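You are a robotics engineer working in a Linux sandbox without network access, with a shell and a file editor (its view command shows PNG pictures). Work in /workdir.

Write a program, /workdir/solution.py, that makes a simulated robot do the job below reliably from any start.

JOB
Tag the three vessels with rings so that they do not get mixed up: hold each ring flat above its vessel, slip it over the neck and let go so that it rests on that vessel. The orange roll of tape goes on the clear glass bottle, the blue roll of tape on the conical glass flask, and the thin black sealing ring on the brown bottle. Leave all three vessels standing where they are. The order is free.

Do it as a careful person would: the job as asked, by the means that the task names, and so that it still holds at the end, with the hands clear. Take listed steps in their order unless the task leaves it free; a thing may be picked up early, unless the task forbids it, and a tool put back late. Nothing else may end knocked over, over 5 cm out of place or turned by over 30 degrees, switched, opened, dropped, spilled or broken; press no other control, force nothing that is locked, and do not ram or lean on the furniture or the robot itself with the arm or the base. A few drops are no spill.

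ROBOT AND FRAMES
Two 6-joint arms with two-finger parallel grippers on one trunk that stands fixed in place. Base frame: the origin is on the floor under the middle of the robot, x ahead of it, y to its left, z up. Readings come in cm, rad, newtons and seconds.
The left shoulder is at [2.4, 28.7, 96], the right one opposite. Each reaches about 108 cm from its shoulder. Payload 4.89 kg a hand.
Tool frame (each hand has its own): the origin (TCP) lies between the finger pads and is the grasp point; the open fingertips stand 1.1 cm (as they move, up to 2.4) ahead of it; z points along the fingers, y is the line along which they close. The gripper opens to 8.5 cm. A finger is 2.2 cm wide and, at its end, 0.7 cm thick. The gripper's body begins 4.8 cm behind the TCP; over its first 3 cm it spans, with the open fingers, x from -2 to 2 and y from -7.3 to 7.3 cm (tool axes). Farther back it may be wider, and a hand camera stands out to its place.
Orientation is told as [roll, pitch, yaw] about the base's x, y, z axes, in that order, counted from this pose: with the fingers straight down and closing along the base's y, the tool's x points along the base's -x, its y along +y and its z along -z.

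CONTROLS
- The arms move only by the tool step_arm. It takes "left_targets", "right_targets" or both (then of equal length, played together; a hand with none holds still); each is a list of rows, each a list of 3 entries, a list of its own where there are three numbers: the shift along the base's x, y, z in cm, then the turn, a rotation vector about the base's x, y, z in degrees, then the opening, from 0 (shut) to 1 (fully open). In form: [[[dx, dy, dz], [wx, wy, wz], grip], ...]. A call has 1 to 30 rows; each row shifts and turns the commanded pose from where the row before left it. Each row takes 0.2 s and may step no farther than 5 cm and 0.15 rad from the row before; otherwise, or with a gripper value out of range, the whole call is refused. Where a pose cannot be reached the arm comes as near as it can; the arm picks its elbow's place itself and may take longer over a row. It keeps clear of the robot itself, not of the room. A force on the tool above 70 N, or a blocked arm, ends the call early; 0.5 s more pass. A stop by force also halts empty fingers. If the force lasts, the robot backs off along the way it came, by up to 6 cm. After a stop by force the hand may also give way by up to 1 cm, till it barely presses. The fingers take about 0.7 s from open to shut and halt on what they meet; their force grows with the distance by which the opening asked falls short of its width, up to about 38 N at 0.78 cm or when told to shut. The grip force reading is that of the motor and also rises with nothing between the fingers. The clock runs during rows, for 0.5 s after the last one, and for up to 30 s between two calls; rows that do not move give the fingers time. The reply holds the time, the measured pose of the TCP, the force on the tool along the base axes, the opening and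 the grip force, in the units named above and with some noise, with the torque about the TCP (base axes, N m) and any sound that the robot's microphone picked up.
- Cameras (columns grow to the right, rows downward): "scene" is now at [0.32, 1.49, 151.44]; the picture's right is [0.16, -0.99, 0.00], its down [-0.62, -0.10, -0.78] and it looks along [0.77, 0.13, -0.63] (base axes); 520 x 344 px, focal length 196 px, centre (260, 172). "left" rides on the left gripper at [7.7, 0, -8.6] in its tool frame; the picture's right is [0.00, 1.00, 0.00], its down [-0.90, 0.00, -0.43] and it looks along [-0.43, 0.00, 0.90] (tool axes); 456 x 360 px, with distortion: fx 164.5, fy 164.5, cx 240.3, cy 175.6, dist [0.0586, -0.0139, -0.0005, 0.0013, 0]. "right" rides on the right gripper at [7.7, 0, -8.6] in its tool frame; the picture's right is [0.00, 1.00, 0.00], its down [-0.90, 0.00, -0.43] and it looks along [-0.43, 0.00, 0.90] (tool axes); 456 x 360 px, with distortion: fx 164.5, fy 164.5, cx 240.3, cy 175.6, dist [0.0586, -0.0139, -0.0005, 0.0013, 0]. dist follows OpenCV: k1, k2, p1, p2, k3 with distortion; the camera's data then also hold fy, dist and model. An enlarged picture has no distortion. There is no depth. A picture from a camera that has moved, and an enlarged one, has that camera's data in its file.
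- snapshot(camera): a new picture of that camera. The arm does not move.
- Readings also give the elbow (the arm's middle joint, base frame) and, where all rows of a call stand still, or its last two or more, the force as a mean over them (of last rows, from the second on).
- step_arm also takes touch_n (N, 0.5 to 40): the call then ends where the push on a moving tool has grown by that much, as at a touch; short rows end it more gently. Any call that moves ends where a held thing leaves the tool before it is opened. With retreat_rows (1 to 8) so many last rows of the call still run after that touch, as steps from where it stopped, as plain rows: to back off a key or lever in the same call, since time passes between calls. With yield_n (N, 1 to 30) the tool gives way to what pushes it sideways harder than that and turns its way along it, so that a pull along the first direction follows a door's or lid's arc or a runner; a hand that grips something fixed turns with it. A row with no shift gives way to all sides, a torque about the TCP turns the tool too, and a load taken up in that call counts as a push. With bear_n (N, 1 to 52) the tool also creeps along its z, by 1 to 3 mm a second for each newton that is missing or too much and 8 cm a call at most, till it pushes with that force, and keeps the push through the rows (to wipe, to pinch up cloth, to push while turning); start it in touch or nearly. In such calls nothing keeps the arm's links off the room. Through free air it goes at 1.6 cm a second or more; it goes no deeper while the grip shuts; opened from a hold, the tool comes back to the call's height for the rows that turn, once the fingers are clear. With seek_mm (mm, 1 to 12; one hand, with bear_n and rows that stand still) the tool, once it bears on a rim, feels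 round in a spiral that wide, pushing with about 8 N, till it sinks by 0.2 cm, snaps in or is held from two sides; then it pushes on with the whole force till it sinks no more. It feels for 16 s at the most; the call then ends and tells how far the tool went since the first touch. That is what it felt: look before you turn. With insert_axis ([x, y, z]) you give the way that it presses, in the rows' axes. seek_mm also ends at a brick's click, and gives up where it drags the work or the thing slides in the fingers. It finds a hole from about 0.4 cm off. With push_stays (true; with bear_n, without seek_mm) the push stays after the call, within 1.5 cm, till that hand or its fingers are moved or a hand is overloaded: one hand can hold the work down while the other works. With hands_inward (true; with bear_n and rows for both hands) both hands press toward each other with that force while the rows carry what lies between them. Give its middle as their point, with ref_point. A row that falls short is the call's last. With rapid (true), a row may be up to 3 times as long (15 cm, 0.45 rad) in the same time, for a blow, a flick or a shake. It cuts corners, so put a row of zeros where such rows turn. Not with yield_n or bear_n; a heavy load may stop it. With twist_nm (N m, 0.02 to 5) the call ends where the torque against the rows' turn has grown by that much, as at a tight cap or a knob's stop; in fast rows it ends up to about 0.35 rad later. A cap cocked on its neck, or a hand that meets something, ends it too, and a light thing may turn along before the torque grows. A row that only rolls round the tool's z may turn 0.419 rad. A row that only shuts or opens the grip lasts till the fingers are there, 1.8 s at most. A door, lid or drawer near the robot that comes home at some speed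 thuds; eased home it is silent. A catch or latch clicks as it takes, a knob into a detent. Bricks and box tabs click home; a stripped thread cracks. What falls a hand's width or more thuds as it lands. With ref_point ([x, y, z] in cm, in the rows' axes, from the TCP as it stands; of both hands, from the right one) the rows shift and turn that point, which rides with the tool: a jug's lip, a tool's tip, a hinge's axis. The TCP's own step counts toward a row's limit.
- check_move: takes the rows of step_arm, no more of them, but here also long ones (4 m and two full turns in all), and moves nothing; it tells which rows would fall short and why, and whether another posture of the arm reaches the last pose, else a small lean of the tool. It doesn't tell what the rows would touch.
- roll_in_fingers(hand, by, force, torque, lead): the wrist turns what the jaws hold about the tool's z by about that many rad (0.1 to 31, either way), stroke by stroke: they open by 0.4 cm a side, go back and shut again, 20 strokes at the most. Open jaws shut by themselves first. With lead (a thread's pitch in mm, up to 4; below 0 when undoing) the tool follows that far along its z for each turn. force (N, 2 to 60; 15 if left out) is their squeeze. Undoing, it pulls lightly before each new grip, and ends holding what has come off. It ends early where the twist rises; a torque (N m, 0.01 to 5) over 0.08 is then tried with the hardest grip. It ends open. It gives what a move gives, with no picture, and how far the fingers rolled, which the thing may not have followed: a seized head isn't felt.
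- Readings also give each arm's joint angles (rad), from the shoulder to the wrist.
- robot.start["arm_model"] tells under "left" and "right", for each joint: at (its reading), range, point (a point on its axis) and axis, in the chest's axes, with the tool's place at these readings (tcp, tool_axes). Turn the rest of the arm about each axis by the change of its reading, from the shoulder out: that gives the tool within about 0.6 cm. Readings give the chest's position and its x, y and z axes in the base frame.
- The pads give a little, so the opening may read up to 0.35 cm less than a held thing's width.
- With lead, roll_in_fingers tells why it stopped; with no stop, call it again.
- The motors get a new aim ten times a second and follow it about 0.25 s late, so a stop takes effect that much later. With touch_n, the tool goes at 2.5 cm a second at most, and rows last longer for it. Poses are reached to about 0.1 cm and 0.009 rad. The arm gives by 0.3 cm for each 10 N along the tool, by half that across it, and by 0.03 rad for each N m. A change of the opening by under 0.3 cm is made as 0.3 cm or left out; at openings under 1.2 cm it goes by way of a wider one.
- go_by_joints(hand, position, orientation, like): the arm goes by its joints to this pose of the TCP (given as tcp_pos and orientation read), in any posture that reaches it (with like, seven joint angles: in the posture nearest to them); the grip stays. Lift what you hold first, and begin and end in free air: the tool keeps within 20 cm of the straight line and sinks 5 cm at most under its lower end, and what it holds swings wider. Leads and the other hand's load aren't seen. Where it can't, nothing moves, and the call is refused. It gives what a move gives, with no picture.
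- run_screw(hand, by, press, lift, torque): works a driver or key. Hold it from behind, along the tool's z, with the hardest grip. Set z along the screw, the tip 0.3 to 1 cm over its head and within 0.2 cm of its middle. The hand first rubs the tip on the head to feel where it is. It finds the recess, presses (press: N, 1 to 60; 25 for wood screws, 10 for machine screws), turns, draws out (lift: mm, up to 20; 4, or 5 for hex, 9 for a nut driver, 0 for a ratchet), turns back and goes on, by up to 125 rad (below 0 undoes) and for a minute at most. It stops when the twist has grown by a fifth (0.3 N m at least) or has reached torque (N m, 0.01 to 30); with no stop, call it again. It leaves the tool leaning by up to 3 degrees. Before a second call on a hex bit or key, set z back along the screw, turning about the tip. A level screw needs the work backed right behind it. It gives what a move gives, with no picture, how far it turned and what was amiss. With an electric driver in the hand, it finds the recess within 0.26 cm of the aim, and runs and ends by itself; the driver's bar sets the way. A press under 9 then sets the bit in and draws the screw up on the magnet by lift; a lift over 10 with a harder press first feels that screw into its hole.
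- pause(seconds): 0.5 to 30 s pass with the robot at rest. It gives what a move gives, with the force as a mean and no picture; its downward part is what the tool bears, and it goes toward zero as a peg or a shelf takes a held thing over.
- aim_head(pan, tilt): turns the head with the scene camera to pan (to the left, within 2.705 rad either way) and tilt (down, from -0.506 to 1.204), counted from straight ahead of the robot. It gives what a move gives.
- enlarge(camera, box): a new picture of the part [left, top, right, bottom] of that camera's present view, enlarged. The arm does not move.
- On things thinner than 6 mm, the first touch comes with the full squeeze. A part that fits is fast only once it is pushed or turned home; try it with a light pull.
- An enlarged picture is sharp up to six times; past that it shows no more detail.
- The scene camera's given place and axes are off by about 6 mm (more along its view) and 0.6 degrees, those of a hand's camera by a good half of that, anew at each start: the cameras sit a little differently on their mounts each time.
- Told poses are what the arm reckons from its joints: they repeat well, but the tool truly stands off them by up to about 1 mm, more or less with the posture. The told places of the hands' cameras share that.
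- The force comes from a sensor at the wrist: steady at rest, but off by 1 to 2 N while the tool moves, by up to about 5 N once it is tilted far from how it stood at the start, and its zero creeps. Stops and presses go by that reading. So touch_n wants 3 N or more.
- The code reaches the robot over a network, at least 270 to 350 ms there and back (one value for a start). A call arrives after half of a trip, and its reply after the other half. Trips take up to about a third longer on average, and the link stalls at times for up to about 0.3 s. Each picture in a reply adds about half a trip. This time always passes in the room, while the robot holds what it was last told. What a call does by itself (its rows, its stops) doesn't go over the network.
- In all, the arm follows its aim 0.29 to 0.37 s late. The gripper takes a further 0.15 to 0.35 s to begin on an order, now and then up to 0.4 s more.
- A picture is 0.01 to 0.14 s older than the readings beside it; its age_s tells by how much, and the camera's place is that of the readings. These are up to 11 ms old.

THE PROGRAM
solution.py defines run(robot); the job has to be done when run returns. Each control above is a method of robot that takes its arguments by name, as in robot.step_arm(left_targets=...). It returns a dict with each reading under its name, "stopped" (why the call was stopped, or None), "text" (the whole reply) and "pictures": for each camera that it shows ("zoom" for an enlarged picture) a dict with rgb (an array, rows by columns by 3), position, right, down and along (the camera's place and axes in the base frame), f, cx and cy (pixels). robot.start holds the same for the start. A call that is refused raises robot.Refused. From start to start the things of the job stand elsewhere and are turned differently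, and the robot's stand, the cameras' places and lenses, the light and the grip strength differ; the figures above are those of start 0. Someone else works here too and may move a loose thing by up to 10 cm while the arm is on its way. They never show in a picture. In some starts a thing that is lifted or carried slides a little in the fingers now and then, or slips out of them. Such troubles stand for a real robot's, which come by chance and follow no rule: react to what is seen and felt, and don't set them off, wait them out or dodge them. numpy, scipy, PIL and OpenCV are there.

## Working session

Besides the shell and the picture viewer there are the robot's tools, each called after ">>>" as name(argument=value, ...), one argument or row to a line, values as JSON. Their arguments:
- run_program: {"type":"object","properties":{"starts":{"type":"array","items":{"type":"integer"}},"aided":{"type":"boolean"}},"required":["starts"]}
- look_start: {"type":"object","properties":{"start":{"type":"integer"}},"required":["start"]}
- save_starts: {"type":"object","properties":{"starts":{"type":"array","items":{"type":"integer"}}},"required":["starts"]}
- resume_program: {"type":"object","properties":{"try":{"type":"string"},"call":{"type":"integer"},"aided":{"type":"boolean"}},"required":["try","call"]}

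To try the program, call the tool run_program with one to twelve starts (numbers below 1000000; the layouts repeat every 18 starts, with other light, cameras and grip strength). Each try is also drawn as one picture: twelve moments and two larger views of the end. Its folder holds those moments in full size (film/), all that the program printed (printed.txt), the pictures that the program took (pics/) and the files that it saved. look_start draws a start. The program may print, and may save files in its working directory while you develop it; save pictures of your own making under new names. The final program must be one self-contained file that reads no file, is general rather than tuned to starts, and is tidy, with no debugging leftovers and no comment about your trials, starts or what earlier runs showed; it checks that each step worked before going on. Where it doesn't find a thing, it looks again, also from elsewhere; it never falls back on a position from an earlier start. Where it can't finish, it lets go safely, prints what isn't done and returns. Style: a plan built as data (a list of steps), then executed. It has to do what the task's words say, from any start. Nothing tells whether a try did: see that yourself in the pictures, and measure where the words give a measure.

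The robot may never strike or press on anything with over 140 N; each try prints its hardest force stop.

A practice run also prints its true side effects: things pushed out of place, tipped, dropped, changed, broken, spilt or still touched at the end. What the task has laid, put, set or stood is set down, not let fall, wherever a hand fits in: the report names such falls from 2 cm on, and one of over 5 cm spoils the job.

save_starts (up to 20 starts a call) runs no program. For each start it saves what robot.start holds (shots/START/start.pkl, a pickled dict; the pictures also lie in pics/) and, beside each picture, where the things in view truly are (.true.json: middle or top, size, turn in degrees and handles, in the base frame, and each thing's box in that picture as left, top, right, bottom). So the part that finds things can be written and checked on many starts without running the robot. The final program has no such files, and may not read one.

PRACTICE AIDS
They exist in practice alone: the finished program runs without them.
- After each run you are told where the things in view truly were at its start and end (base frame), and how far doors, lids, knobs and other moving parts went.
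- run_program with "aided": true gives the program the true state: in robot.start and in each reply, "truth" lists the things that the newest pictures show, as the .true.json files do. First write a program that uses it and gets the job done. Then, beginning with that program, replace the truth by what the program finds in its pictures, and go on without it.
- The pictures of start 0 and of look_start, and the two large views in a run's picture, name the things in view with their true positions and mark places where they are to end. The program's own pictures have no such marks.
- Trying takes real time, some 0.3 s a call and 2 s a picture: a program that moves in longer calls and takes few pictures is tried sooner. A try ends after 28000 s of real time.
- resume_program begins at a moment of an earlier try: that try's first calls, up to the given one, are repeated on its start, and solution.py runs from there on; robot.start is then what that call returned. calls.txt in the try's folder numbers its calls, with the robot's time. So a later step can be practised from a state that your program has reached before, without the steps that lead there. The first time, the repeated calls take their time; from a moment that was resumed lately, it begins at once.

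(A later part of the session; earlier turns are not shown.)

View /tmp/m.png

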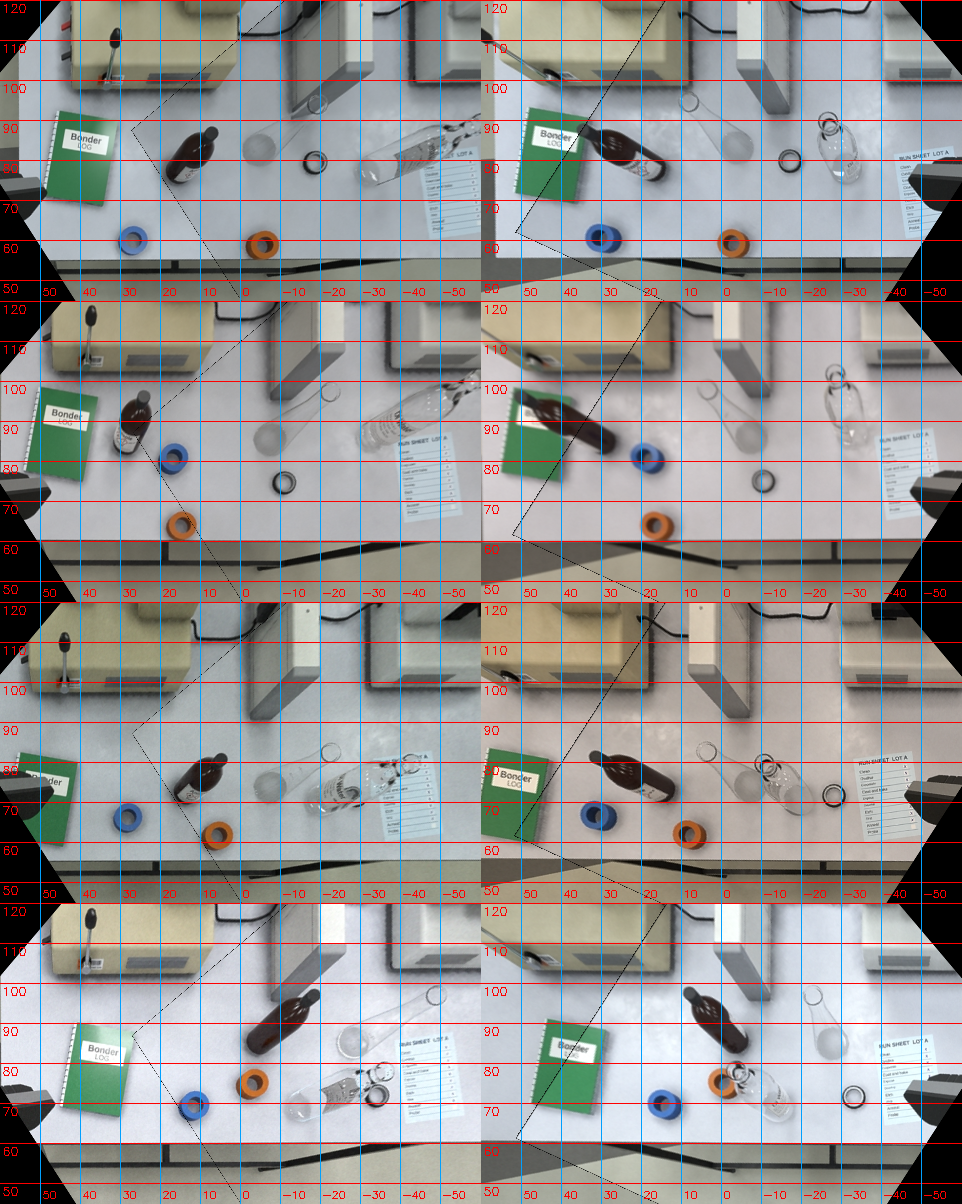

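```bash
cd /workdir && ls && cat mk.sh && wc -l p*.py && cat p1_things.py p3_arm.py
```

```text
base.py
core.py
data
det.py
dev.py
e_lift.py
e_resume.py
e_survey.py
e_thread.py
e_thread2.py
ev.py
exp_head.py
final.py
fine.py
full.py
grips.py
hook.py
kin.py
lay.py
lib0.py
lib1.py
m2.py
mk.sh
mont.py
p1_things.py
p2_vision.py
p3_arm.py
p4_job.py
pics
prof.py
prof2.py
projv.py
runs
shots
show.py
solution.py
start0
t_det.py
t_det2.py
t_det3.py
t_lay.py
t_mar.py
t_mar2.py
t_ortho.py
t_sur.py
t_top.py
tally.py
tr.py
cat p1_things.py p2_vision.py p3_arm.py p4_job.py > full.py
grep -v '^ *note(' full.py > final.py
cp full.py core.py; printf '\ndef note(*w): pass\n' >> core.py
cat full.py hook.py > solution.py
   79 p1_things.py
  241 p2_vision.py
  183 p3_arm.py
  494 p4_job.py
   15 prof.py
   12 prof2.py
    7 projv.py
 1031 total
"""Slip each of three rings over the neck of its vessel.

The hand works leaning, with its camera on top, so that the camera looks straight down through
the ring that it holds and sees the ring and the vessel's lip in the same picture.
Lengths are in cm, angles in degrees, forces in newtons, all in the base frame.
"""
from collections import namedtuple

import cv2
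import numpy as np
from scipy import ndimage
from scipy.spatial.transform import Rotation

UP = np.array([0.0, 0.0, 1.0])
BENCH = 90.0                                  # height of the bench top
AREA = ((44.0, -58.0), (102.0, 58.0))         # the part of the bench that is searched
CARRY = BENCH + 19.0                          # a carried ring's underside clears every vessel
LEAN = 40.0                                   # puts the hand camera above the held ring
FULL_GAP = 8.5

# ---------------------------------------------------------------- the things

# A mark is a level circle on a thing, at height z with radius r, as it shows in a channel of a
# picture: a "rise" or "fall" going outwards, a dark "line", dark spots on both "flanks", or a "patch".
# A thing counts as found where its marks score at least "sure".
Mark = namedtuple("Mark", "channel kind z r contrast blur")

# A ring is "width" wide in the grip and is taken with the fingertips "lift" above its underside.
# It shows by its "marks" where it lies free and by its "worn" marks on its vessel. A tape may also
# stand on its edge; then only its "colour" shows.
Ring = namedtuple("Ring", "name radius hole height width lift sure marks worn colour")
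ORANGE = (Mark("warm", "rise", 1.9, 1.99, 0.03, 0.25), Mark("warm", "fall", 1.9, 3.39, 0.03, 0.25))
BLUE = (Mark("warm", "fall", 1.9, 1.99, 0.03, 0.25), Mark("warm", "rise", 1.9, 3.39, 0.03, 0.25))
ORANGE_TAPE = Ring("orange tape", 3.39, 1.99, 1.9, 6.5, 0.3, 0.48, ORANGE, ORANGE, "orange")
BLUE_TAPE = Ring("blue tape", 3.39, 1.99, 1.9, 6.5, 0.3, 0.48, BLUE, BLUE, "blue")
SEALING_RING = Ring(
    "sealing ring", 2.9, 1.98, 0.7, 5.5, 0.08, 0.5,
    (Mark("grey", "rise", 0.4, 2.92, 0.1, 0.2), Mark("grey", "fall", 0.6, 2.38, 0.1, 0.2)),
    (Mark("grey", "rise", 0.6, 1.95, 0.1, 0.15), Mark("grey", "fall", 0.6, 2.42, 0.1, 0.15)), None)

# A vessel's outline is a stack of cylinders (radius, top). Its ring comes to rest at the height
# "seat". Its "mouth" is the circles (radius, kind) that its top shows from straight above.
Vessel = namedtuple("Vessel", "name height seat outline mouth sure marks")
CLEAR_BOTTLE = Vessel(
    "clear bottle", 16.8, 13.2, ((3.9, 12.5), (1.9, 16.8)), ((1.82, "line"), (1.66, "line")), 0.3,
    (Mark("grey", "line", 16.8, 1.7, 0.02, 0.15), Mark("grey", "rise", 0.2, 3.6, 0.01, 0.3),
     Mark("grey", "flanks", 13.0, 1.6, 0.4, 0.25), Mark("grey", "flanks", 14.0, 1.35, 0.4, 0.25),
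     Mark("grey", "flanks", 16.5, 1.65, 0.2, 0.15), Mark("grey", "flanks", 7.0, 3.8, 0.08, 0.12)))
FLASK = Vessel(
    "conical flask", 14.5, 9.9, ((4.2, 4.0), (3.2, 8.0), (1.9, 14.5)), ((1.58, "line"),), 0.52,
    (Mark("grey", "line", 14.4, 1.75, 0.01, 0.15), Mark("grey", "rise", 0.2, 4.05, 0.01, 0.25)))
BROWN_BOTTLE = Vessel(
    "brown bottle", 14.5, 11.7, ((3.4, 10.5), (2.5, 12.0), (1.3, 14.5)), ((1.17, "fall"),), 0.45,
    (Mark("grey", "rise", 14.5, 1.3, 0.05, 0.2), Mark("grey", "rise", 9.0, 3.4, 0.1, 0.3),
     Mark("grey", "rise", 0.3, 3.4, 0.05, 0.3)))

PAIRS = ((BLUE_TAPE, FLASK), (ORANGE_TAPE, CLEAR_BOTTLE), (SEALING_RING, BROWN_BOTTLE))


class Setback(Exception):
    """A step did not work out; the ring has to be taken up afresh."""


def unit(vector):
    return vector / np.linalg.norm(vector)


def at(xy, z):
    return np.array([xy[0], xy[1], z], float)


def apart(a, b):
    return float(np.hypot(a[0] - b[0], a[1] - b[1]))


def rotation(axis, degrees):
    return Rotation.from_rotvec(np.radians(degrees) * unit(axis)).as_matrix()


# ---------------------------------------------------------------- an arm

# The hand as balls (x, y, z, radius) in the tool frame, with the fingers open.
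HAND = np.array(
    [(0, side * y, z, r) for side in (1, -1) for y, z, r in (
        (4.9, 0, 1.3), (5, -1.7, 1.4), (5.5, -3.6, 1.9), (5.6, -6, 2.2), (5.3, -8, 2.2), (2.3, -6.5, 2.2))]
    + [(0, 0, z, 4.1) for z in (-10, -13, -16, -19, -22, -26)]
    + [(8.6, 0, -9.6, 2.1), (5.5, 0, -11.2, 1.3), (-4, 0, -9.8, 2.6)], float)
FINGER_BALLS = 12

# A stance is the hand's lean from upright and its turn from the plane of the arm. The last joint
# has its stops at a turn of 0 and 360, so any two stances are joined by the turns between them.
Stance = namedtuple("Stance", "turn lean")


def fingertip(gap):
    """How far the fingertips stand ahead of the TCP at this opening."""
    return float(np.sqrt(5.75 ** 2 - (gap / 2 - 0.55) ** 2)) - 3.3


def tool_axes(heading, lean):
    """Tool axes with the camera on the heading's side and the fingers leaning towards it."""
    ahead = np.array([np.cos(np.radians(heading)), np.sin(np.radians(heading)), 0.0])
    sine, cosine = np.sin(np.radians(lean)), np.cos(np.radians(lean))
    return np.array([cosine * ahead + sine * UP, (ahead[1], -ahead[0], 0.0), sine * ahead - cosine * UP]).T


def nip_point(ring, lean):
    """Where, in the tool frame, the middle of a ring's underside is when it is taken off the bench."""
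    axes = tool_axes(0, lean)
    tips = (1.1 * np.cos(np.radians(lean)) * lean / LEAN, 0, ring.lift + 1.1 * abs(axes[2, 0]))
    return np.array([0, 0, fingertip(ring.width)]) - axes.T @ tips


class Arm:
    """One arm, steered by its nip: the point of the tool where a held ring has its underside."""

    def __init__(self, robot, side):
        self.robot, self.side = robot, side
        self.take(robot.start)
        model, chest = robot.start["arm_model"][side], np.array(robot.start["chest position"])
        joints, normal = np.array(model["point"]) + chest, np.array(model["axis"][1])
        tcp, along = np.array(model["tcp"]) + chest, np.array(model["tool_axes"])[:, 2]
        self.base = joints[0]
        self.upper, self.fore = (np.linalg.norm(np.cross(joints[j] - joints[i], normal))
                                 for i, j in ((0, 3), (3, 4)))
        self.hand = (tcp - joints[5]) @ along
        wrist = tcp - self.hand * along
        self.link = np.linalg.norm(wrist - joints[5])
        self.wrist_offset, self.elbow_offset = (np.array([wrist, joints[3]]) - self.base) @ normal

        self.aim = self.tcp, self.axes
        self.opening = 1.0
        self.nip = nip_point(ORANGE_TAPE, LEAN)
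        self.stance = Stance((180 - self.bearing(wrist)) % 360, 0.0)
        self.idle_force = 0.0
        self.shift = None
        self.camera = View(robot.start["pictures"][side])
        self.camera.eye, self.camera.axes = (self.camera.eye - self.tcp) @ self.axes, self.axes.T @ self.camera.axes

    def take(self, reply):
        """Keep the readings of a reply."""
        self.stopped = reply["stopped"]
        self.tcp = np.array(reply[f"{self.side}_tcp_pos"], float)
        self.axes = Rotation.from_euler("xyz", reply[f"{self.side}_orientation"]).as_matrix() * (-1, 1, -1)
        self.gap = reply[f"{self.side}_finger_gap"]

    def place(self):
        return self.tcp + self.axes @ self.nip

    def bearing(self, wrist):
        x, y = (wrist - self.base)[:2]
        return np.degrees(np.arctan2(y, x) - np.arcsin(np.clip(self.wrist_offset / np.hypot(x, y), -1, 1)))

    def axes_for(self, point, stance):
        heading = self.bearing(point) + stance.turn
        for _ in range(8):
            wrist = point - (self.hand + 2) * tool_axes(heading, stance.lean)[:, 2]
            heading = (heading + 2 * (self.bearing(wrist) + stance.turn)) / 3
        return tool_axes(heading, stance.lean)

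    def posture(self, tcp, axes):
        """The reach that is left over at this pose (below 0: none), and the arm as balls."""
        wrist = tcp - self.hand * axes[:, 2]
        bearing = np.radians(self.bearing(wrist))
        ahead = np.array([np.cos(bearing), np.sin(bearing), 0.0])
        normal = np.array([-ahead[1], ahead[0], 0.0])
        link = unit(np.cross(axes[:, 2], normal))
        knuckle = wrist - self.link * link
        out, high = (knuckle - self.base) @ ahead, knuckle[2] - self.base[2]
        span = np.hypot(out, high)
        rise = np.arctan2(high, out) + np.arccos(np.clip(
            (self.upper ** 2 + span ** 2 - self.fore ** 2) / (2 * self.upper * span), -1, 1))
        elbow = self.base + self.upper * (np.cos(rise) * ahead + np.sin(rise) * UP) + self.elbow_offset * normal
        end = knuckle + (self.elbow_offset - self.wrist_offset) * normal
        balls = np.vstack([
            np.c_[tcp + HAND[:, :3] @ axes.T, HAND[:, 3]],
            np.linspace((*wrist, 4.2), (*(knuckle - 2 * link), 4.2), 5),
            np.linspace((*knuckle, 4.3), (*(end - 2 * np.sign(self.wrist_offset) * normal), 4.3), 5),
            np.linspace((*elbow, 5.5), (*end, 4.2), 12)])
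        spare = self.upper + self.fore - span
        return (spare if -link @ axes[:, 0] > np.cos(2.97) else -1.0), balls

    def follow(self, poses, step=4.5, **options):
        """Take the nip through poses (point, axes). False if the arm was stopped or fell short."""
        rows = []
        for point, axes in poses:
            tcp = point - axes @ self.nip
            shift = tcp - self.aim[0]
            turn = Rotation.from_matrix(axes @ self.aim[1].T).as_rotvec(degrees=True)
            count = int(max(np.linalg.norm(shift) / step, np.linalg.norm(turn) / 8) + 0.999) or 1
            rows += [[(shift / count).tolist(), (turn / count).tolist(), self.opening]] * count
            self.aim = tcp, axes
        for first in range(0, len(rows), 30):
            self.send(rows[first:first + 30], **options)
            if self.stopped:
                break
        arrived = not self.stopped and np.linalg.norm(self.tcp - self.aim[0]) < 1
        if not arrived:
            self.aim = self.tcp, self.axes
        return arrived

    def send(self, rows, **options):
        self.take(self.robot.step_arm(**{f"{self.side}_targets": rows}, **options))

    def go(self, point, axes=None, **options):
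        return self.follow([(point, self.aim[1] if axes is None else axes)], **options)

    def aimed(self):
        return self.aim[0] + self.aim[1] @ self.nip

    def sweep(self, stops):
        """The poses on the way through stops (point, stance)."""
        poses, here = [], np.r_[self.aimed(), self.stance]
        for point, stance in stops:
            there = np.r_[point, stance]
            count = int(max(np.linalg.norm((there - here)[:3]) / 3.5, np.hypot(*(there - here)[3:]) / 6.5)) + 1
            poses += [(way[:3], self.axes_for(way[:3], Stance(*way[3:])))
                      for way in np.linspace(here, there, count + 1)[1:]]
            here = there
        return poses

    def travel(self, point, stance):
        """Go there above the vessels. The hand turns its back only near the arm's base, upright."""
        stops = [(point, stance)]
        if (stance.turn - 180) * (self.stance.turn - 180) < 0:
            berth = np.array([54.0, 0.85 * self.base[1], CARRY + 12])
            stops[:0] = [(berth, Stance(turn, 0.0)) for turn in (self.stance.turn, stance.turn)]
        arrived = self.follow(self.sweep(stops))
        tcp, axes = self.aim
        heading = np.degrees(np.arctan2(axes[0, 1], -axes[1, 1]))
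        self.stance = Stance((heading - self.bearing(tcp - self.hand * axes[:, 2])) % 360,
                             np.degrees(np.arcsin(axes[2, 0])))
        return arrived

    def bear(self, force, turn, drift=(0, 0, 0)):
        """Press the nip down with this force while it turns (a rotation vector) and drifts."""
        row = [np.divide(drift, 4).tolist(), np.divide(turn, 4).tolist(), self.opening]
        self.send([row] * 4, bear_n=float(max(self.idle_force + force, 1)), insert_axis=[0, 0, -1],
                  ref_point=(self.axes @ self.nip).tolist())
        self.aim = self.tcp, self.axes

    def settle(self):
        """Rest a moment in free air, and keep what the force sensor reads there."""
        reply = self.robot.pause(seconds=0.5)
        self.take(reply)
        self.idle_force = reply[f"{self.side}_force"][2]

    def grip(self, gap):
        self.opening = float(np.clip(gap / FULL_GAP, 0, 1))
        self.send([[[0, 0, 0], [0, 0, 0], self.opening]] * 2)

    def look(self, points):
        """A view from the hand camera, enlarged to these points. It also brings the pose up to date."""
        shift = np.zeros(3) if self.shift is None else self.shift
        box = self.camera.box_round((points - self.tcp) @ self.axes - shift)
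        view = View(self.robot.enlarge(camera=self.side, box=box)["pictures"]["zoom"])
        self.axes = Rotation.from_matrix(view.axes @ self.camera.axes.T).as_matrix()
        self.tcp = view.eye - self.axes @ self.camera.eye
        view.eye = view.eye + self.axes @ shift
        return view
```

```bash
cd /workdir && cat p4_job.py
```

```text
# ---------------------------------------------------------------- the bench

ROOMY = 3.0                                   # more clearance than this counts for nothing
TIGHT = 1.2                                   # with less, the ring is first moved to a freer spot
TURNS = (np.arange(15.0, 146.0, 10.0), np.arange(215.0, 346.0, 10.0))
OUTLOOKS = ((45.0, 43.0, 140.0, 46.0), (52.0, 24.0, 134.0, 36.0), (66.0, 46.0, 136.0, 42.0))   # x, y, z, lean
Way = namedtuple("Way", "room arm start end")


class Bench:
    """What was last seen on the bench, and the room that it leaves for a hand."""

    def __init__(self, robot, arms):
        self.robot, self.arms = robot, arms
        self.places = {}                      # where the things are
        self.bases = {}                       # how high the rings lie above the bench
        self.tagged = set()                   # the rings that rest on their vessels
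        self.standing = set()                 # the tapes that stand on their edges
        self.history = []                     # all places where things have been seen

    def withdraw(self, outlook=OUTLOOKS[0]):
        """Raise both hands to where their cameras overlook the bench from either side."""
        x, y, z, lean = outlook
        for arm in self.arms:
            point = np.array([x, np.sign(arm.base[1]) * y, z])
            heading = np.degrees(np.arctan2(-point[1], np.mean(AREA, 0)[0] - x))
            wrist = point - (arm.hand + 2) * tool_axes(heading, lean)[:, 2]
            if apart(arm.aimed(), point) > 2:
                arm.travel(point, Stance((heading - arm.bearing(wrist)) % 360, lean))

    def cameras(self):
        (near, right), (far, left) = AREA
        halves = [corners((near + 8, a, BENCH), (far - 10, b, CARRY - 2))
                  for a, b in ((right + 12, 3), (-3, left - 12))]
        self.robot.aim_head(pan=0.0, tilt=0.7)
        wide = View(self.robot.snapshot(camera="scene")["pictures"]["scene"])
        zooms = [self.robot.enlarge(camera="scene", box=wide.box_round(half)) for half in halves]
        return [([View(zoom["pictures"]["zoom"]) for zoom in zooms], 1.8)] + [
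            ([arm.look(half) for half in halves], 1.0) for arm in self.arms]

    def survey(self):
        """Find all six things afresh, from further outlooks as long as one is missing."""
        before = self.places
        self.places, self.bases, self.tagged, self.standing = {}, {}, set(), set()
        for outlook in OUTLOOKS:
            self.withdraw(outlook)
            self.find_missing(self.cameras(), before)
            if len(self.places) == 2 * len(PAIRS):
                break
        self.history += self.places.values()
        self.withdraw()

    def taken(self):
        return [self.places[vessel] for _, vessel in PAIRS if vessel in self.places]

    def find_missing(self, cameras, before):
        sightings = [(*locate(tape.marks, cameras, AREA), tape.sure) for tape in (BLUE_TAPE, ORANGE_TAPE)]
        tapes = [place for score, place, sure in sightings if score >= sure]
        for vessel in (BROWN_BOTTLE, FLASK, CLEAR_BOTTLE):
            if vessel not in self.places:
                self.find_vessel(vessel, cameras, before.get(vessel), tapes)
        for ring, vessel in PAIRS:
            if ring not in self.places:
                self.find_ring(ring, vessel, cameras)

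    def find_vessel(self, vessel, cameras, last, tapes):
        """Search where it stood last, then everywhere. A loose tape could pass for a vessel's foot."""
        for area in [AREA] if last is None else [(last - 3, last + 3), AREA]:
            score, place = locate(vessel.marks, cameras, area, taken=self.taken() + tapes)
            note("found", vessel.name, place, score)
            if score >= vessel.sure:
                self.places[vessel] = place
                break

    def find_ring(self, ring, vessel, cameras):
        """A ring lies on the bench, on its vessel's shoulder or on its lip, or it stands on its edge."""
        sightings = [(*locate(ring.marks, cameras, AREA, taken=self.taken()), 0.0)]
        if vessel in self.places:
            near = (self.places[vessel] - 2, self.places[vessel] + 2)
            sightings += [(*locate(ring.worn, cameras, near, BENCH + base), base)
                          for base in (vessel.seat, vessel.height - 0.2)]
        score, place, base = max(sightings, key=lambda sighting: sighting[0])
        note("found", ring.name, place, score, base, [s[0] for s in sightings])
        if ring.colour and score < 0.6:
            blob = Mark(ring.colour, "patch", ring.radius, 0, 0, 1.3)
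            patch, spot = locate([blob], cameras, AREA, taken=self.taken())
            note("patch", ring.name, spot, patch)
            if patch > max(score, ring.sure):
                self.standing.add(ring)
                if score < ring.sure or apart(place, spot) > 3.5:
                    score, place, base = patch, spot, 0.0
        if score >= ring.sure:
            self.places[ring], self.bases[ring] = place, base
            if base == vessel.seat:
                self.tagged.add(ring)

    def lying(self, ring):
        """The middle of the ring's underside."""
        return at(self.places[ring], BENCH + self.bases[ring])

    def obstacles(self, exempt):
        """The other things as cylinders (x, y, radius, top)."""
        cylinders = [(0.0, 0.0, 0.0, BENCH)]
        for thing in set(self.places) - set(exempt):
            if isinstance(thing, Vessel):
                outline = thing.outline
            else:
                outline = [(thing.radius, 2 * thing.radius if thing in self.standing else self.bases[thing] + thing.height)]
            cylinders += [(*self.places[thing], radius, BENCH + top) for radius, top in outline]
        return np.array(cylinders)

    def room(self, arm, tcp, axes, cylinders):
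        """The least room round the arm at this pose: to the things, the bench and what stands behind."""
        spare, balls = arm.posture(tcp, axes)
        spare = min(spare, arm.posture(at(tcp, CARRY + 6), axes)[0])
        if spare < 1.5:
            return -np.inf
        beside = np.linalg.norm(balls[:, None, :2] - cylinders[:, :2], axis=-1) - cylinders[:, 2]
        above = balls[:, 2:3] - cylinders[:, 3]
        gaps = np.where((beside > 0) & (above > 0), np.hypot(beside, above), np.maximum(beside, above))
        back = max(place[0] for place in self.places.values()) + 8 + ROOMY
        body = balls[FINGER_BALLS:]
        return min((gaps - balls[:, 3:]).min(), (back - balls[:, 0] - balls[:, 3]).min(),
                   (body[:, 2] - body[:, 3]).min() - BENCH, 1 + spare / 4, ROOMY)

    def best_stance(self, arm, ring, points, turns, leans=(LEAN,), exempt=(), twists=(0,)):
        """The roomiest and easiest stance for the hand at these points: (room, stance)."""
        cylinders = self.obstacles((ring, *exempt))
        rated = []
        for stance in (Stance(turn, lean) for turn in turns for lean in leans):
            nip = nip_point(ring, stance.lean)
            poses = [rotation(UP, twist) @ arm.axes_for(points[0], stance) for twist in twists]
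            room = min(self.room(arm, point - axes @ nip, axes, cylinders) for axes in poses for point in points)
            awkward = abs(min(stance.turn, 360 - stance.turn) - 40) + apart(points[0], arm.base)
            rated.append((room - awkward / 300, stance))
        return max(rated)

    def best_arm(self, ring, points, leans):
        """The best of both arms and all turns for these points: (room, stance, arm)."""
        return max(((*self.best_stance(arm, ring, points, np.concatenate(TURNS), leans), arm) for arm in self.arms),
                   key=lambda option: option[0])

    def best_way(self, ring, source, vessel):
        """The arm and its stances for taking the ring at the source and for putting it on."""
        seat = at(self.places[vessel], BENCH + vessel.seat)
        ways = []
        for arm in self.arms:
            for turns in TURNS:
                start = self.best_stance(arm, ring, [source], turns)
                end = self.best_stance(arm, ring, [seat], turns, exempt=[vessel], twists=(-10, 10))
                ways.append(Way(min(start[0], end[0]) + (start[0] + end[0]) / 100, arm, start[1], end[1]))
        return max(ways, key=lambda way: way.room)

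    def freest(self, ring, spots, home):
        """Which of these spots has room all round for the ring and is near home."""
        cylinders = self.obstacles([ring])
        free = (np.linalg.norm(spots[:, None] - cylinders[:, :2], axis=-1) - cylinders[:, 2]).min(1)
        return spots[(np.minimum(free, 11) - np.linalg.norm(spots - home, axis=1) / 10).argmax()]

    def free_spot(self, ring):
        """A spot among the things for laying the ring down, if possible in front of the vessels."""
        low, high = np.min(self.history, 0), np.max(self.history, 0)
        home = low[0], (self.places[ring][1] + (low[1] + high[1]) / 2) / 2
        return at(self.freest(ring, grid(low, high, 1.0).reshape(-1, 2), home), BENCH)


# ---------------------------------------------------------------- the job

HOOKINGS = 12                                 # tries at getting a tape over a lip, in one grip
GRIPS = 7                                     # tries at each ring


class Job:
    def __init__(self, robot):
        self.bench = Bench(robot, [Arm(robot, side) for side in ("left", "right")])
        self.arm, self.way = self.bench.arms[0], None
        self.held = None                      # the ring in the hand
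        self.ring_axis = None                 # its axis in the tool frame
        self.top = None                       # the middle of the top of its vessel
        self.engaged = False                  # it has met the lip, and might take the vessel along

    # ---- taking a ring up and putting it down

    def lay_flat(self, ring, _):
        """Tip over a tape that stands on its edge, to the side with more room."""
        bench = self.bench
        if ring not in bench.standing:
            return
        place = bench.places[ring]
        _, stance, arm = bench.best_arm(ring, [at(place, CARRY)], [LEAN])
        self.approach(arm, ring, at(place, CARRY), stance)
        seen = measure_standing(arm.look(corners(at(place - 8, BENCH), at(place + 8, BENCH + 7))), ring, place)
        if seen is None:
            bench.standing.remove(ring)
            return
        place, facing = seen
        middle = np.mean(list(bench.places.values()), 0)
        push = unit(bench.freest(ring, place + np.outer((4.5, -4.5), facing), middle) - place)
        start, end = (at(place + reach * push, BENCH + 2 * ring.radius - 1) for reach in (-3.5, 1.0))
        room, stance = bench.best_stance(arm, ring, [start, end], TURNS[int(stance.turn > 180)], (0, 20))
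        note("topple", place, push, room, stance)
        if room < -1:
            raise Setback("there is no room to tip it over")
        self.approach(arm, ring, at(start, CARRY), stance)
        arm.grip(0)
        if arm.go(start, touch_n=4):
            arm.go(end, step=0.4, touch_n=4)
        arm.go(at(arm.aimed(), CARRY), step=2)
        self.recover()
        if ring in bench.standing:
            raise Setback("it still stands on its edge")

    def make_room(self, ring, vessel):
        """Move a ring that lies too close to its neighbours to a freer spot, with a steeper hand."""
        bench = self.bench
        way = self.choose_way(ring, vessel)
        if way.room < TIGHT:
            room, stance, arm = bench.best_arm(ring, [bench.lying(ring)], (0, 20, LEAN))
            then = bench.best_way(ring, bench.free_spot(ring), vessel)
            note("relay", way.room, room, then.room, stance, arm.side)
            if min(room, then.room - 0.3) > max(way.room, 0):
                self.grasp(arm, ring, stance)
                self.recover()

    def choose_way(self, ring, vessel):
        if ring not in self.bench.places or vessel not in self.bench.places:
            raise Setback("it or its vessel is out of sight")
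        return self.bench.best_way(ring, self.bench.lying(ring), vessel)

    def pick(self, ring, vessel):
        self.way = self.choose_way(ring, vessel)
        note("way", self.way.room, self.way.arm.side, self.way.start, self.way.end)
        if self.way.room < 0:
            raise Setback("there is no room for the hand")
        self.grasp(self.way.arm, ring, self.way.start)
        self.move(at(self.arm.aimed(), CARRY), step=2)

    def approach(self, arm, ring, point, stance):
        self.arm = arm
        arm.nip = nip_point(ring, stance.lean)
        if not arm.travel(point, stance):
            raise Setback("the hand did not get above it")

    def grasp(self, arm, ring, stance):
        """Go down round the ring in stages, with a look before each, and shut the fingers."""
        place = self.bench.lying(ring)
        self.approach(arm, ring, at(place, max(CARRY, place[2] + 8)), stance)
        for height, reach, step in ((6.0, 2.5, 4.5), (ring.height + 0.6, 1.5, 4.5), (0.0, 1.0, 0.3)):
            place = self.find_near(ring, place, reach)
            stops = [(at(place, z), arm.aim[1]) for z in (arm.aimed()[2], place[2] + height)]
            if not arm.follow(stops, step=step, touch_n=4) and arm.place()[2] > place[2] + 0.3:
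                raise Setback("the hand met something on its way down")
            if arm.shift is None:
                view = arm.look(arm.tcp + corners((-1.5, -5.5, -1), (1.5, 5.5, 2)) @ arm.axes.T)
                arm.shift = camera_shift(view, arm.tcp, arm.axes, FULL_GAP)
                note("shift", arm.shift)
        if apart(self.find_near(ring, place, 1.5), place) > 0.5:
            raise Setback("it is not between the fingers")
        self.shut_on(ring)
        moved = self.find_near(ring, place, 1.5)
        if apart(moved, place) > 0.45:        # the fingers have rolled it towards their edges
            arm.grip(FULL_GAP)
            arm.go(moved, step=0.3, touch_n=4)
            self.shut_on(ring)
            note("REGRIP", self.find_near(ring, moved, 1.5) - moved)

    def shut_on(self, ring):
        self.arm.grip(ring.width - 1.3)
        self.held, self.ring_axis = ring, UP @ self.arm.axes
        self.check_grip()

    def find_near(self, ring, guess, reach):
        half = reach + 5
        view = self.arm.look(corners(guess - (half, half, 0), guess + (half, half, ring.height)))
        score, place = locate(ring.marks, [([view], 0.3)], (guess[:2] - reach, guess[:2] + reach), guess[2])
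        note("near", ring.name, place, score, place - guess[:2])
        if score < 0.55:
            raise Setback("it is no longer where it was")
        return at(place, guess[2])

    def holding(self):
        return self.held is not None and abs(self.arm.gap - self.held.width) < 0.9

    def check_grip(self):
        if not self.holding():
            raise Setback("it is not in the fingers")

    def move(self, point, axes=None, **options):
        """Move the held ring through free air."""
        arrived = self.arm.go(point, axes, **options)
        self.check_grip()
        if not arrived:
            raise Setback("the hand was stopped on its way")

    def put_down(self):
        """Bring the held ring down on a free spot of the bench."""
        arm, ring = self.arm, self.held
        spot = self.bench.free_spot(ring)
        _, stance = self.bench.best_stance(arm, ring, [spot], TURNS[int(arm.stance.turn > 180)], [arm.stance.lean])
        note("put down", spot, stance)
        arm.go(at(arm.aimed(), max(arm.aimed()[2], CARRY)), step=1)
        if arm.travel(at(spot, CARRY), stance) and arm.go(spot + 1.5 * UP, touch_n=5):
            arm.go(spot - UP, step=0.2, touch_n=3)

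    def let_go(self, *_):
        arm = self.arm
        arm.grip(FULL_GAP)
        self.held, self.engaged = None, False
        arm.go(at(arm.aimed(), max(arm.aimed()[2], CARRY + 1)), step=1.5)

    # ---- putting it on

    def carry(self, ring, vessel):
        self.top = at(self.bench.places[vessel], BENCH + vessel.height)
        arrived = self.arm.travel(self.top + 5 * UP, self.way.end)
        self.check_grip()
        if not arrived:
            raise Setback("the hand did not get above the vessel")
        self.centre_over(vessel, self.arm.aim[1], (5.0, 2.0, 0.8))

    def gauge(self):
        """Look how the ring sits in the fingers. Gives the view, and whether the ring showed in it."""
        arm = self.arm
        face = arm.place() + self.held.height * UP
        view = arm.look(corners(face - (3, 3, 0), face + (3, 3, 0)))
        seen = measure_ring(view, self.held, arm.place())
        if seen is not None:
            arm.nip, self.ring_axis = (seen[0] - arm.tcp) @ arm.axes, seen[1] @ arm.axes
            note("gauge", arm.nip, seen[1][:2] * 57.3)
        return view, seen is not None

    def centre_over(self, vessel, axes, heights):
        """Bring the ring down through these heights over the vessel, looking through it at each."""
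        for height in heights:
            self.move(self.top + height * UP, self.levelled(axes), step=1)
            view, gauged = self.gauge()
            top = measure_top(view, vessel, self.top, 0.6 + height / 4)
            note("top", top, None if top is None else top - self.top[:2])
            if top is not None:
                self.top[:2] = top
        if not gauged:
            raise Setback("it sits askew in the fingers")
        if top is None:
            raise Setback("the vessel's top does not show through it")

    def levelled(self, axes):
        """The nearest tool axes at which the held ring is level."""
        return Rotation.align_vectors(UP, axes @ self.ring_axis)[0].as_matrix() @ axes

    def depth(self):
        """How far the ring's underside is below the vessel's top."""
        return self.top[2] - self.arm.place()[2]

    def sink(self, depth, force, step=0.15):
        """Go straight down to this depth or to a touch. True if the ring got there."""
        if self.depth() < depth:
            self.arm.go(at(self.arm.aimed(), self.top[2] - depth), step=step, touch_n=force)
        self.check_grip()
        return self.depth() > depth - 0.25

    def thread(self, ring, vessel):
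        """Get the ring over the vessel's lip."""
        arm = self.arm
        square = self.levelled(arm.aim[1])
        if ring.hole - vessel.outline[-1][0] > 0.3:
            self.move(self.top + 0.8 * UP, square)
            if not self.sink(1.2, 3, step=0.3):
                raise Setback("it caught on the vessel's top")
            return
        self.move(self.top + 0.8 * UP + 0.35 * unit(at(square[:, 1], 0)), square)
        self.engaged = True
        if self.sink(1.0, 3, step=0.12):
            raise Setback("the vessel's lip is not under it")
        note("RIM", -self.depth())
        self.top[2] = arm.place()[2]
        for attempt in range(HOOKINGS):
            sense, side = (-1) ** attempt, (-1) ** (attempt // 2)
            axes = rotation(UP, -7 * sense) @ square
            self.move(at(arm.aimed(), self.top[2] + 0.8), step=0.2)
            self.centre_over(vessel, axes, (0.8,))
            arm.settle()
            self.hook(self.levelled(axes), side, sense, 5 if attempt % 3 == 2 else 8)
            passed = self.press_on(sense)
            note("TRIAL", (vessel.name,), "PASS" if passed else "fail", attempt, -self.depth())
            if passed:
                return
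            self.top[:2] = arm.place()[:2]
        raise Setback("it does not go over the lip")

    def hook(self, axes, side, sense, dip):
        """A tape fits its lip closely: dip one side over the lip, then roll it level with a light twist."""
        arm = self.arm
        low = side * unit(at(axes[:, 1], 0))
        hinge = np.cross(UP, low)
        path = ((0.25, 0.7, 10), (0.25, 0.12, 10), (-0.15, 0.12, 10), (-0.15, -0.1, dip))
        arm.follow([(self.top + aside * low + up * UP, rotation(hinge, tilt) @ axes) for aside, up, tilt in path],
                   step=0.15, touch_n=3)
        for _ in range(4):
            self.check_grip()
            arm.bear(2.5, 4 * sense * UP - 1.2 * hinge, -0.05 * low)
            note("roll", -self.depth())
            if self.depth() > 0.3:
                break
        arm.go(at(self.top, arm.aimed()[2]), self.levelled(rotation(UP, -2 * sense) @ arm.aim[1]))

    def press_on(self, sense):
        """Push the level ring on, with a wiggle where it binds part way. False if it sits on the lip."""
        for force in (5, 7, 10):
            if self.sink(1.1, force):
                return True
            if self.depth() < 0.15:
                break
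            note("wiggle", -self.depth())
            sense = -sense
            self.arm.bear(force - 1, 3 * sense * UP)
        return self.depth() > 0.85

    def retake(self, ring, vessel):
        """Grip a ring that was left cocked on its vessel's lip, roll it level there and push it on."""
        way = self.choose_way(ring, vessel)
        arm = way.arm
        self.grasp(arm, ring, way.end)
        self.top, self.engaged = at(arm.place(), BENCH + vessel.height), True
        self.gauge()
        arm.settle()
        turn = Rotation.from_matrix(self.levelled(arm.axes) @ arm.axes.T).as_rotvec(degrees=True)
        for _ in range(3):
            arm.bear(2.5, turn / 3 + 3 * UP)
            note("reroll", -self.depth())
        if not self.press_on(1):
            self.top[:2] = arm.place()[:2]
            self.centre_over(vessel, arm.aim[1], (0.8,))
            self.thread(ring, vessel)

    def lower(self, ring, vessel):
        """Go down the neck until the vessel takes the ring's weight."""
        seat = vessel.height - vessel.seat
        for wiggle in range(6):
            if self.sink(seat + 1.2, 4 + 2 * wiggle, step=0.25):
                raise Setback("the vessel is not under it")
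            note("lowered", seat - self.depth())
            if self.depth() > seat - 0.7:
                break
            self.arm.bear(4, 4 * (-1) ** wiggle * UP)

    def confirm(self, ring, vessel):
        self.bench.survey()
        if ring not in self.bench.tagged:
            raise Setback("it is not on its vessel")

    def recover(self):
        """Free the hand and look over the bench again. A ring that has met its vessel stays on it."""
        arm = self.arm
        arm.settle()
        if self.holding():
            if not self.engaged or arm.go(at(arm.aimed(), self.top[2] - 6), step=0.2, touch_n=3):
                self.put_down()
        self.let_go()
        self.bench.survey()


# ---------------------------------------------------------------- the plan

Step = namedtuple("Step", "action ring vessel")
FINISH = (Job.lower, Job.let_go, Job.confirm)
FROM_BENCH = (Job.lay_flat, Job.make_room, Job.pick, Job.carry, Job.thread, *FINISH)
FROM_LIP = (Job.retake, *FINISH)


def make_plan(bench, setbacks):
    """The steps for the rings that are still to do; those with fewer setbacks come first."""
    pairs = [(ring, vessel) for ring, vessel in PAIRS if ring not in bench.tagged and setbacks[ring] < GRIPS
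             and ring in bench.places and vessel in bench.places]
    pairs.sort(key=lambda pair: setbacks[pair[0]])
    return [Step(action, ring, vessel) for ring, vessel in pairs
            for action in (FROM_LIP if bench.bases[ring] else FROM_BENCH)]


def run(robot):
    job = Job(robot)
    setbacks = {ring: 0 for ring, _ in PAIRS}
    job.bench.survey()
    while plan := make_plan(job.bench, setbacks):
        try:
            for step in plan:
                step.action(job, step.ring, step.vessel)
        except (Setback, robot.Refused) as setback:
            print(f"Setback with the {step.ring.name}: {setback}.")
            note("SETBACK", step.ring.name, setback)
            setbacks[step.ring] += 1
            job.recover()
    for ring, vessel in PAIRS:
        if ring not in job.bench.tagged:
            print(f"Not done: the {ring.name} is not on the {vessel.name}.")
```

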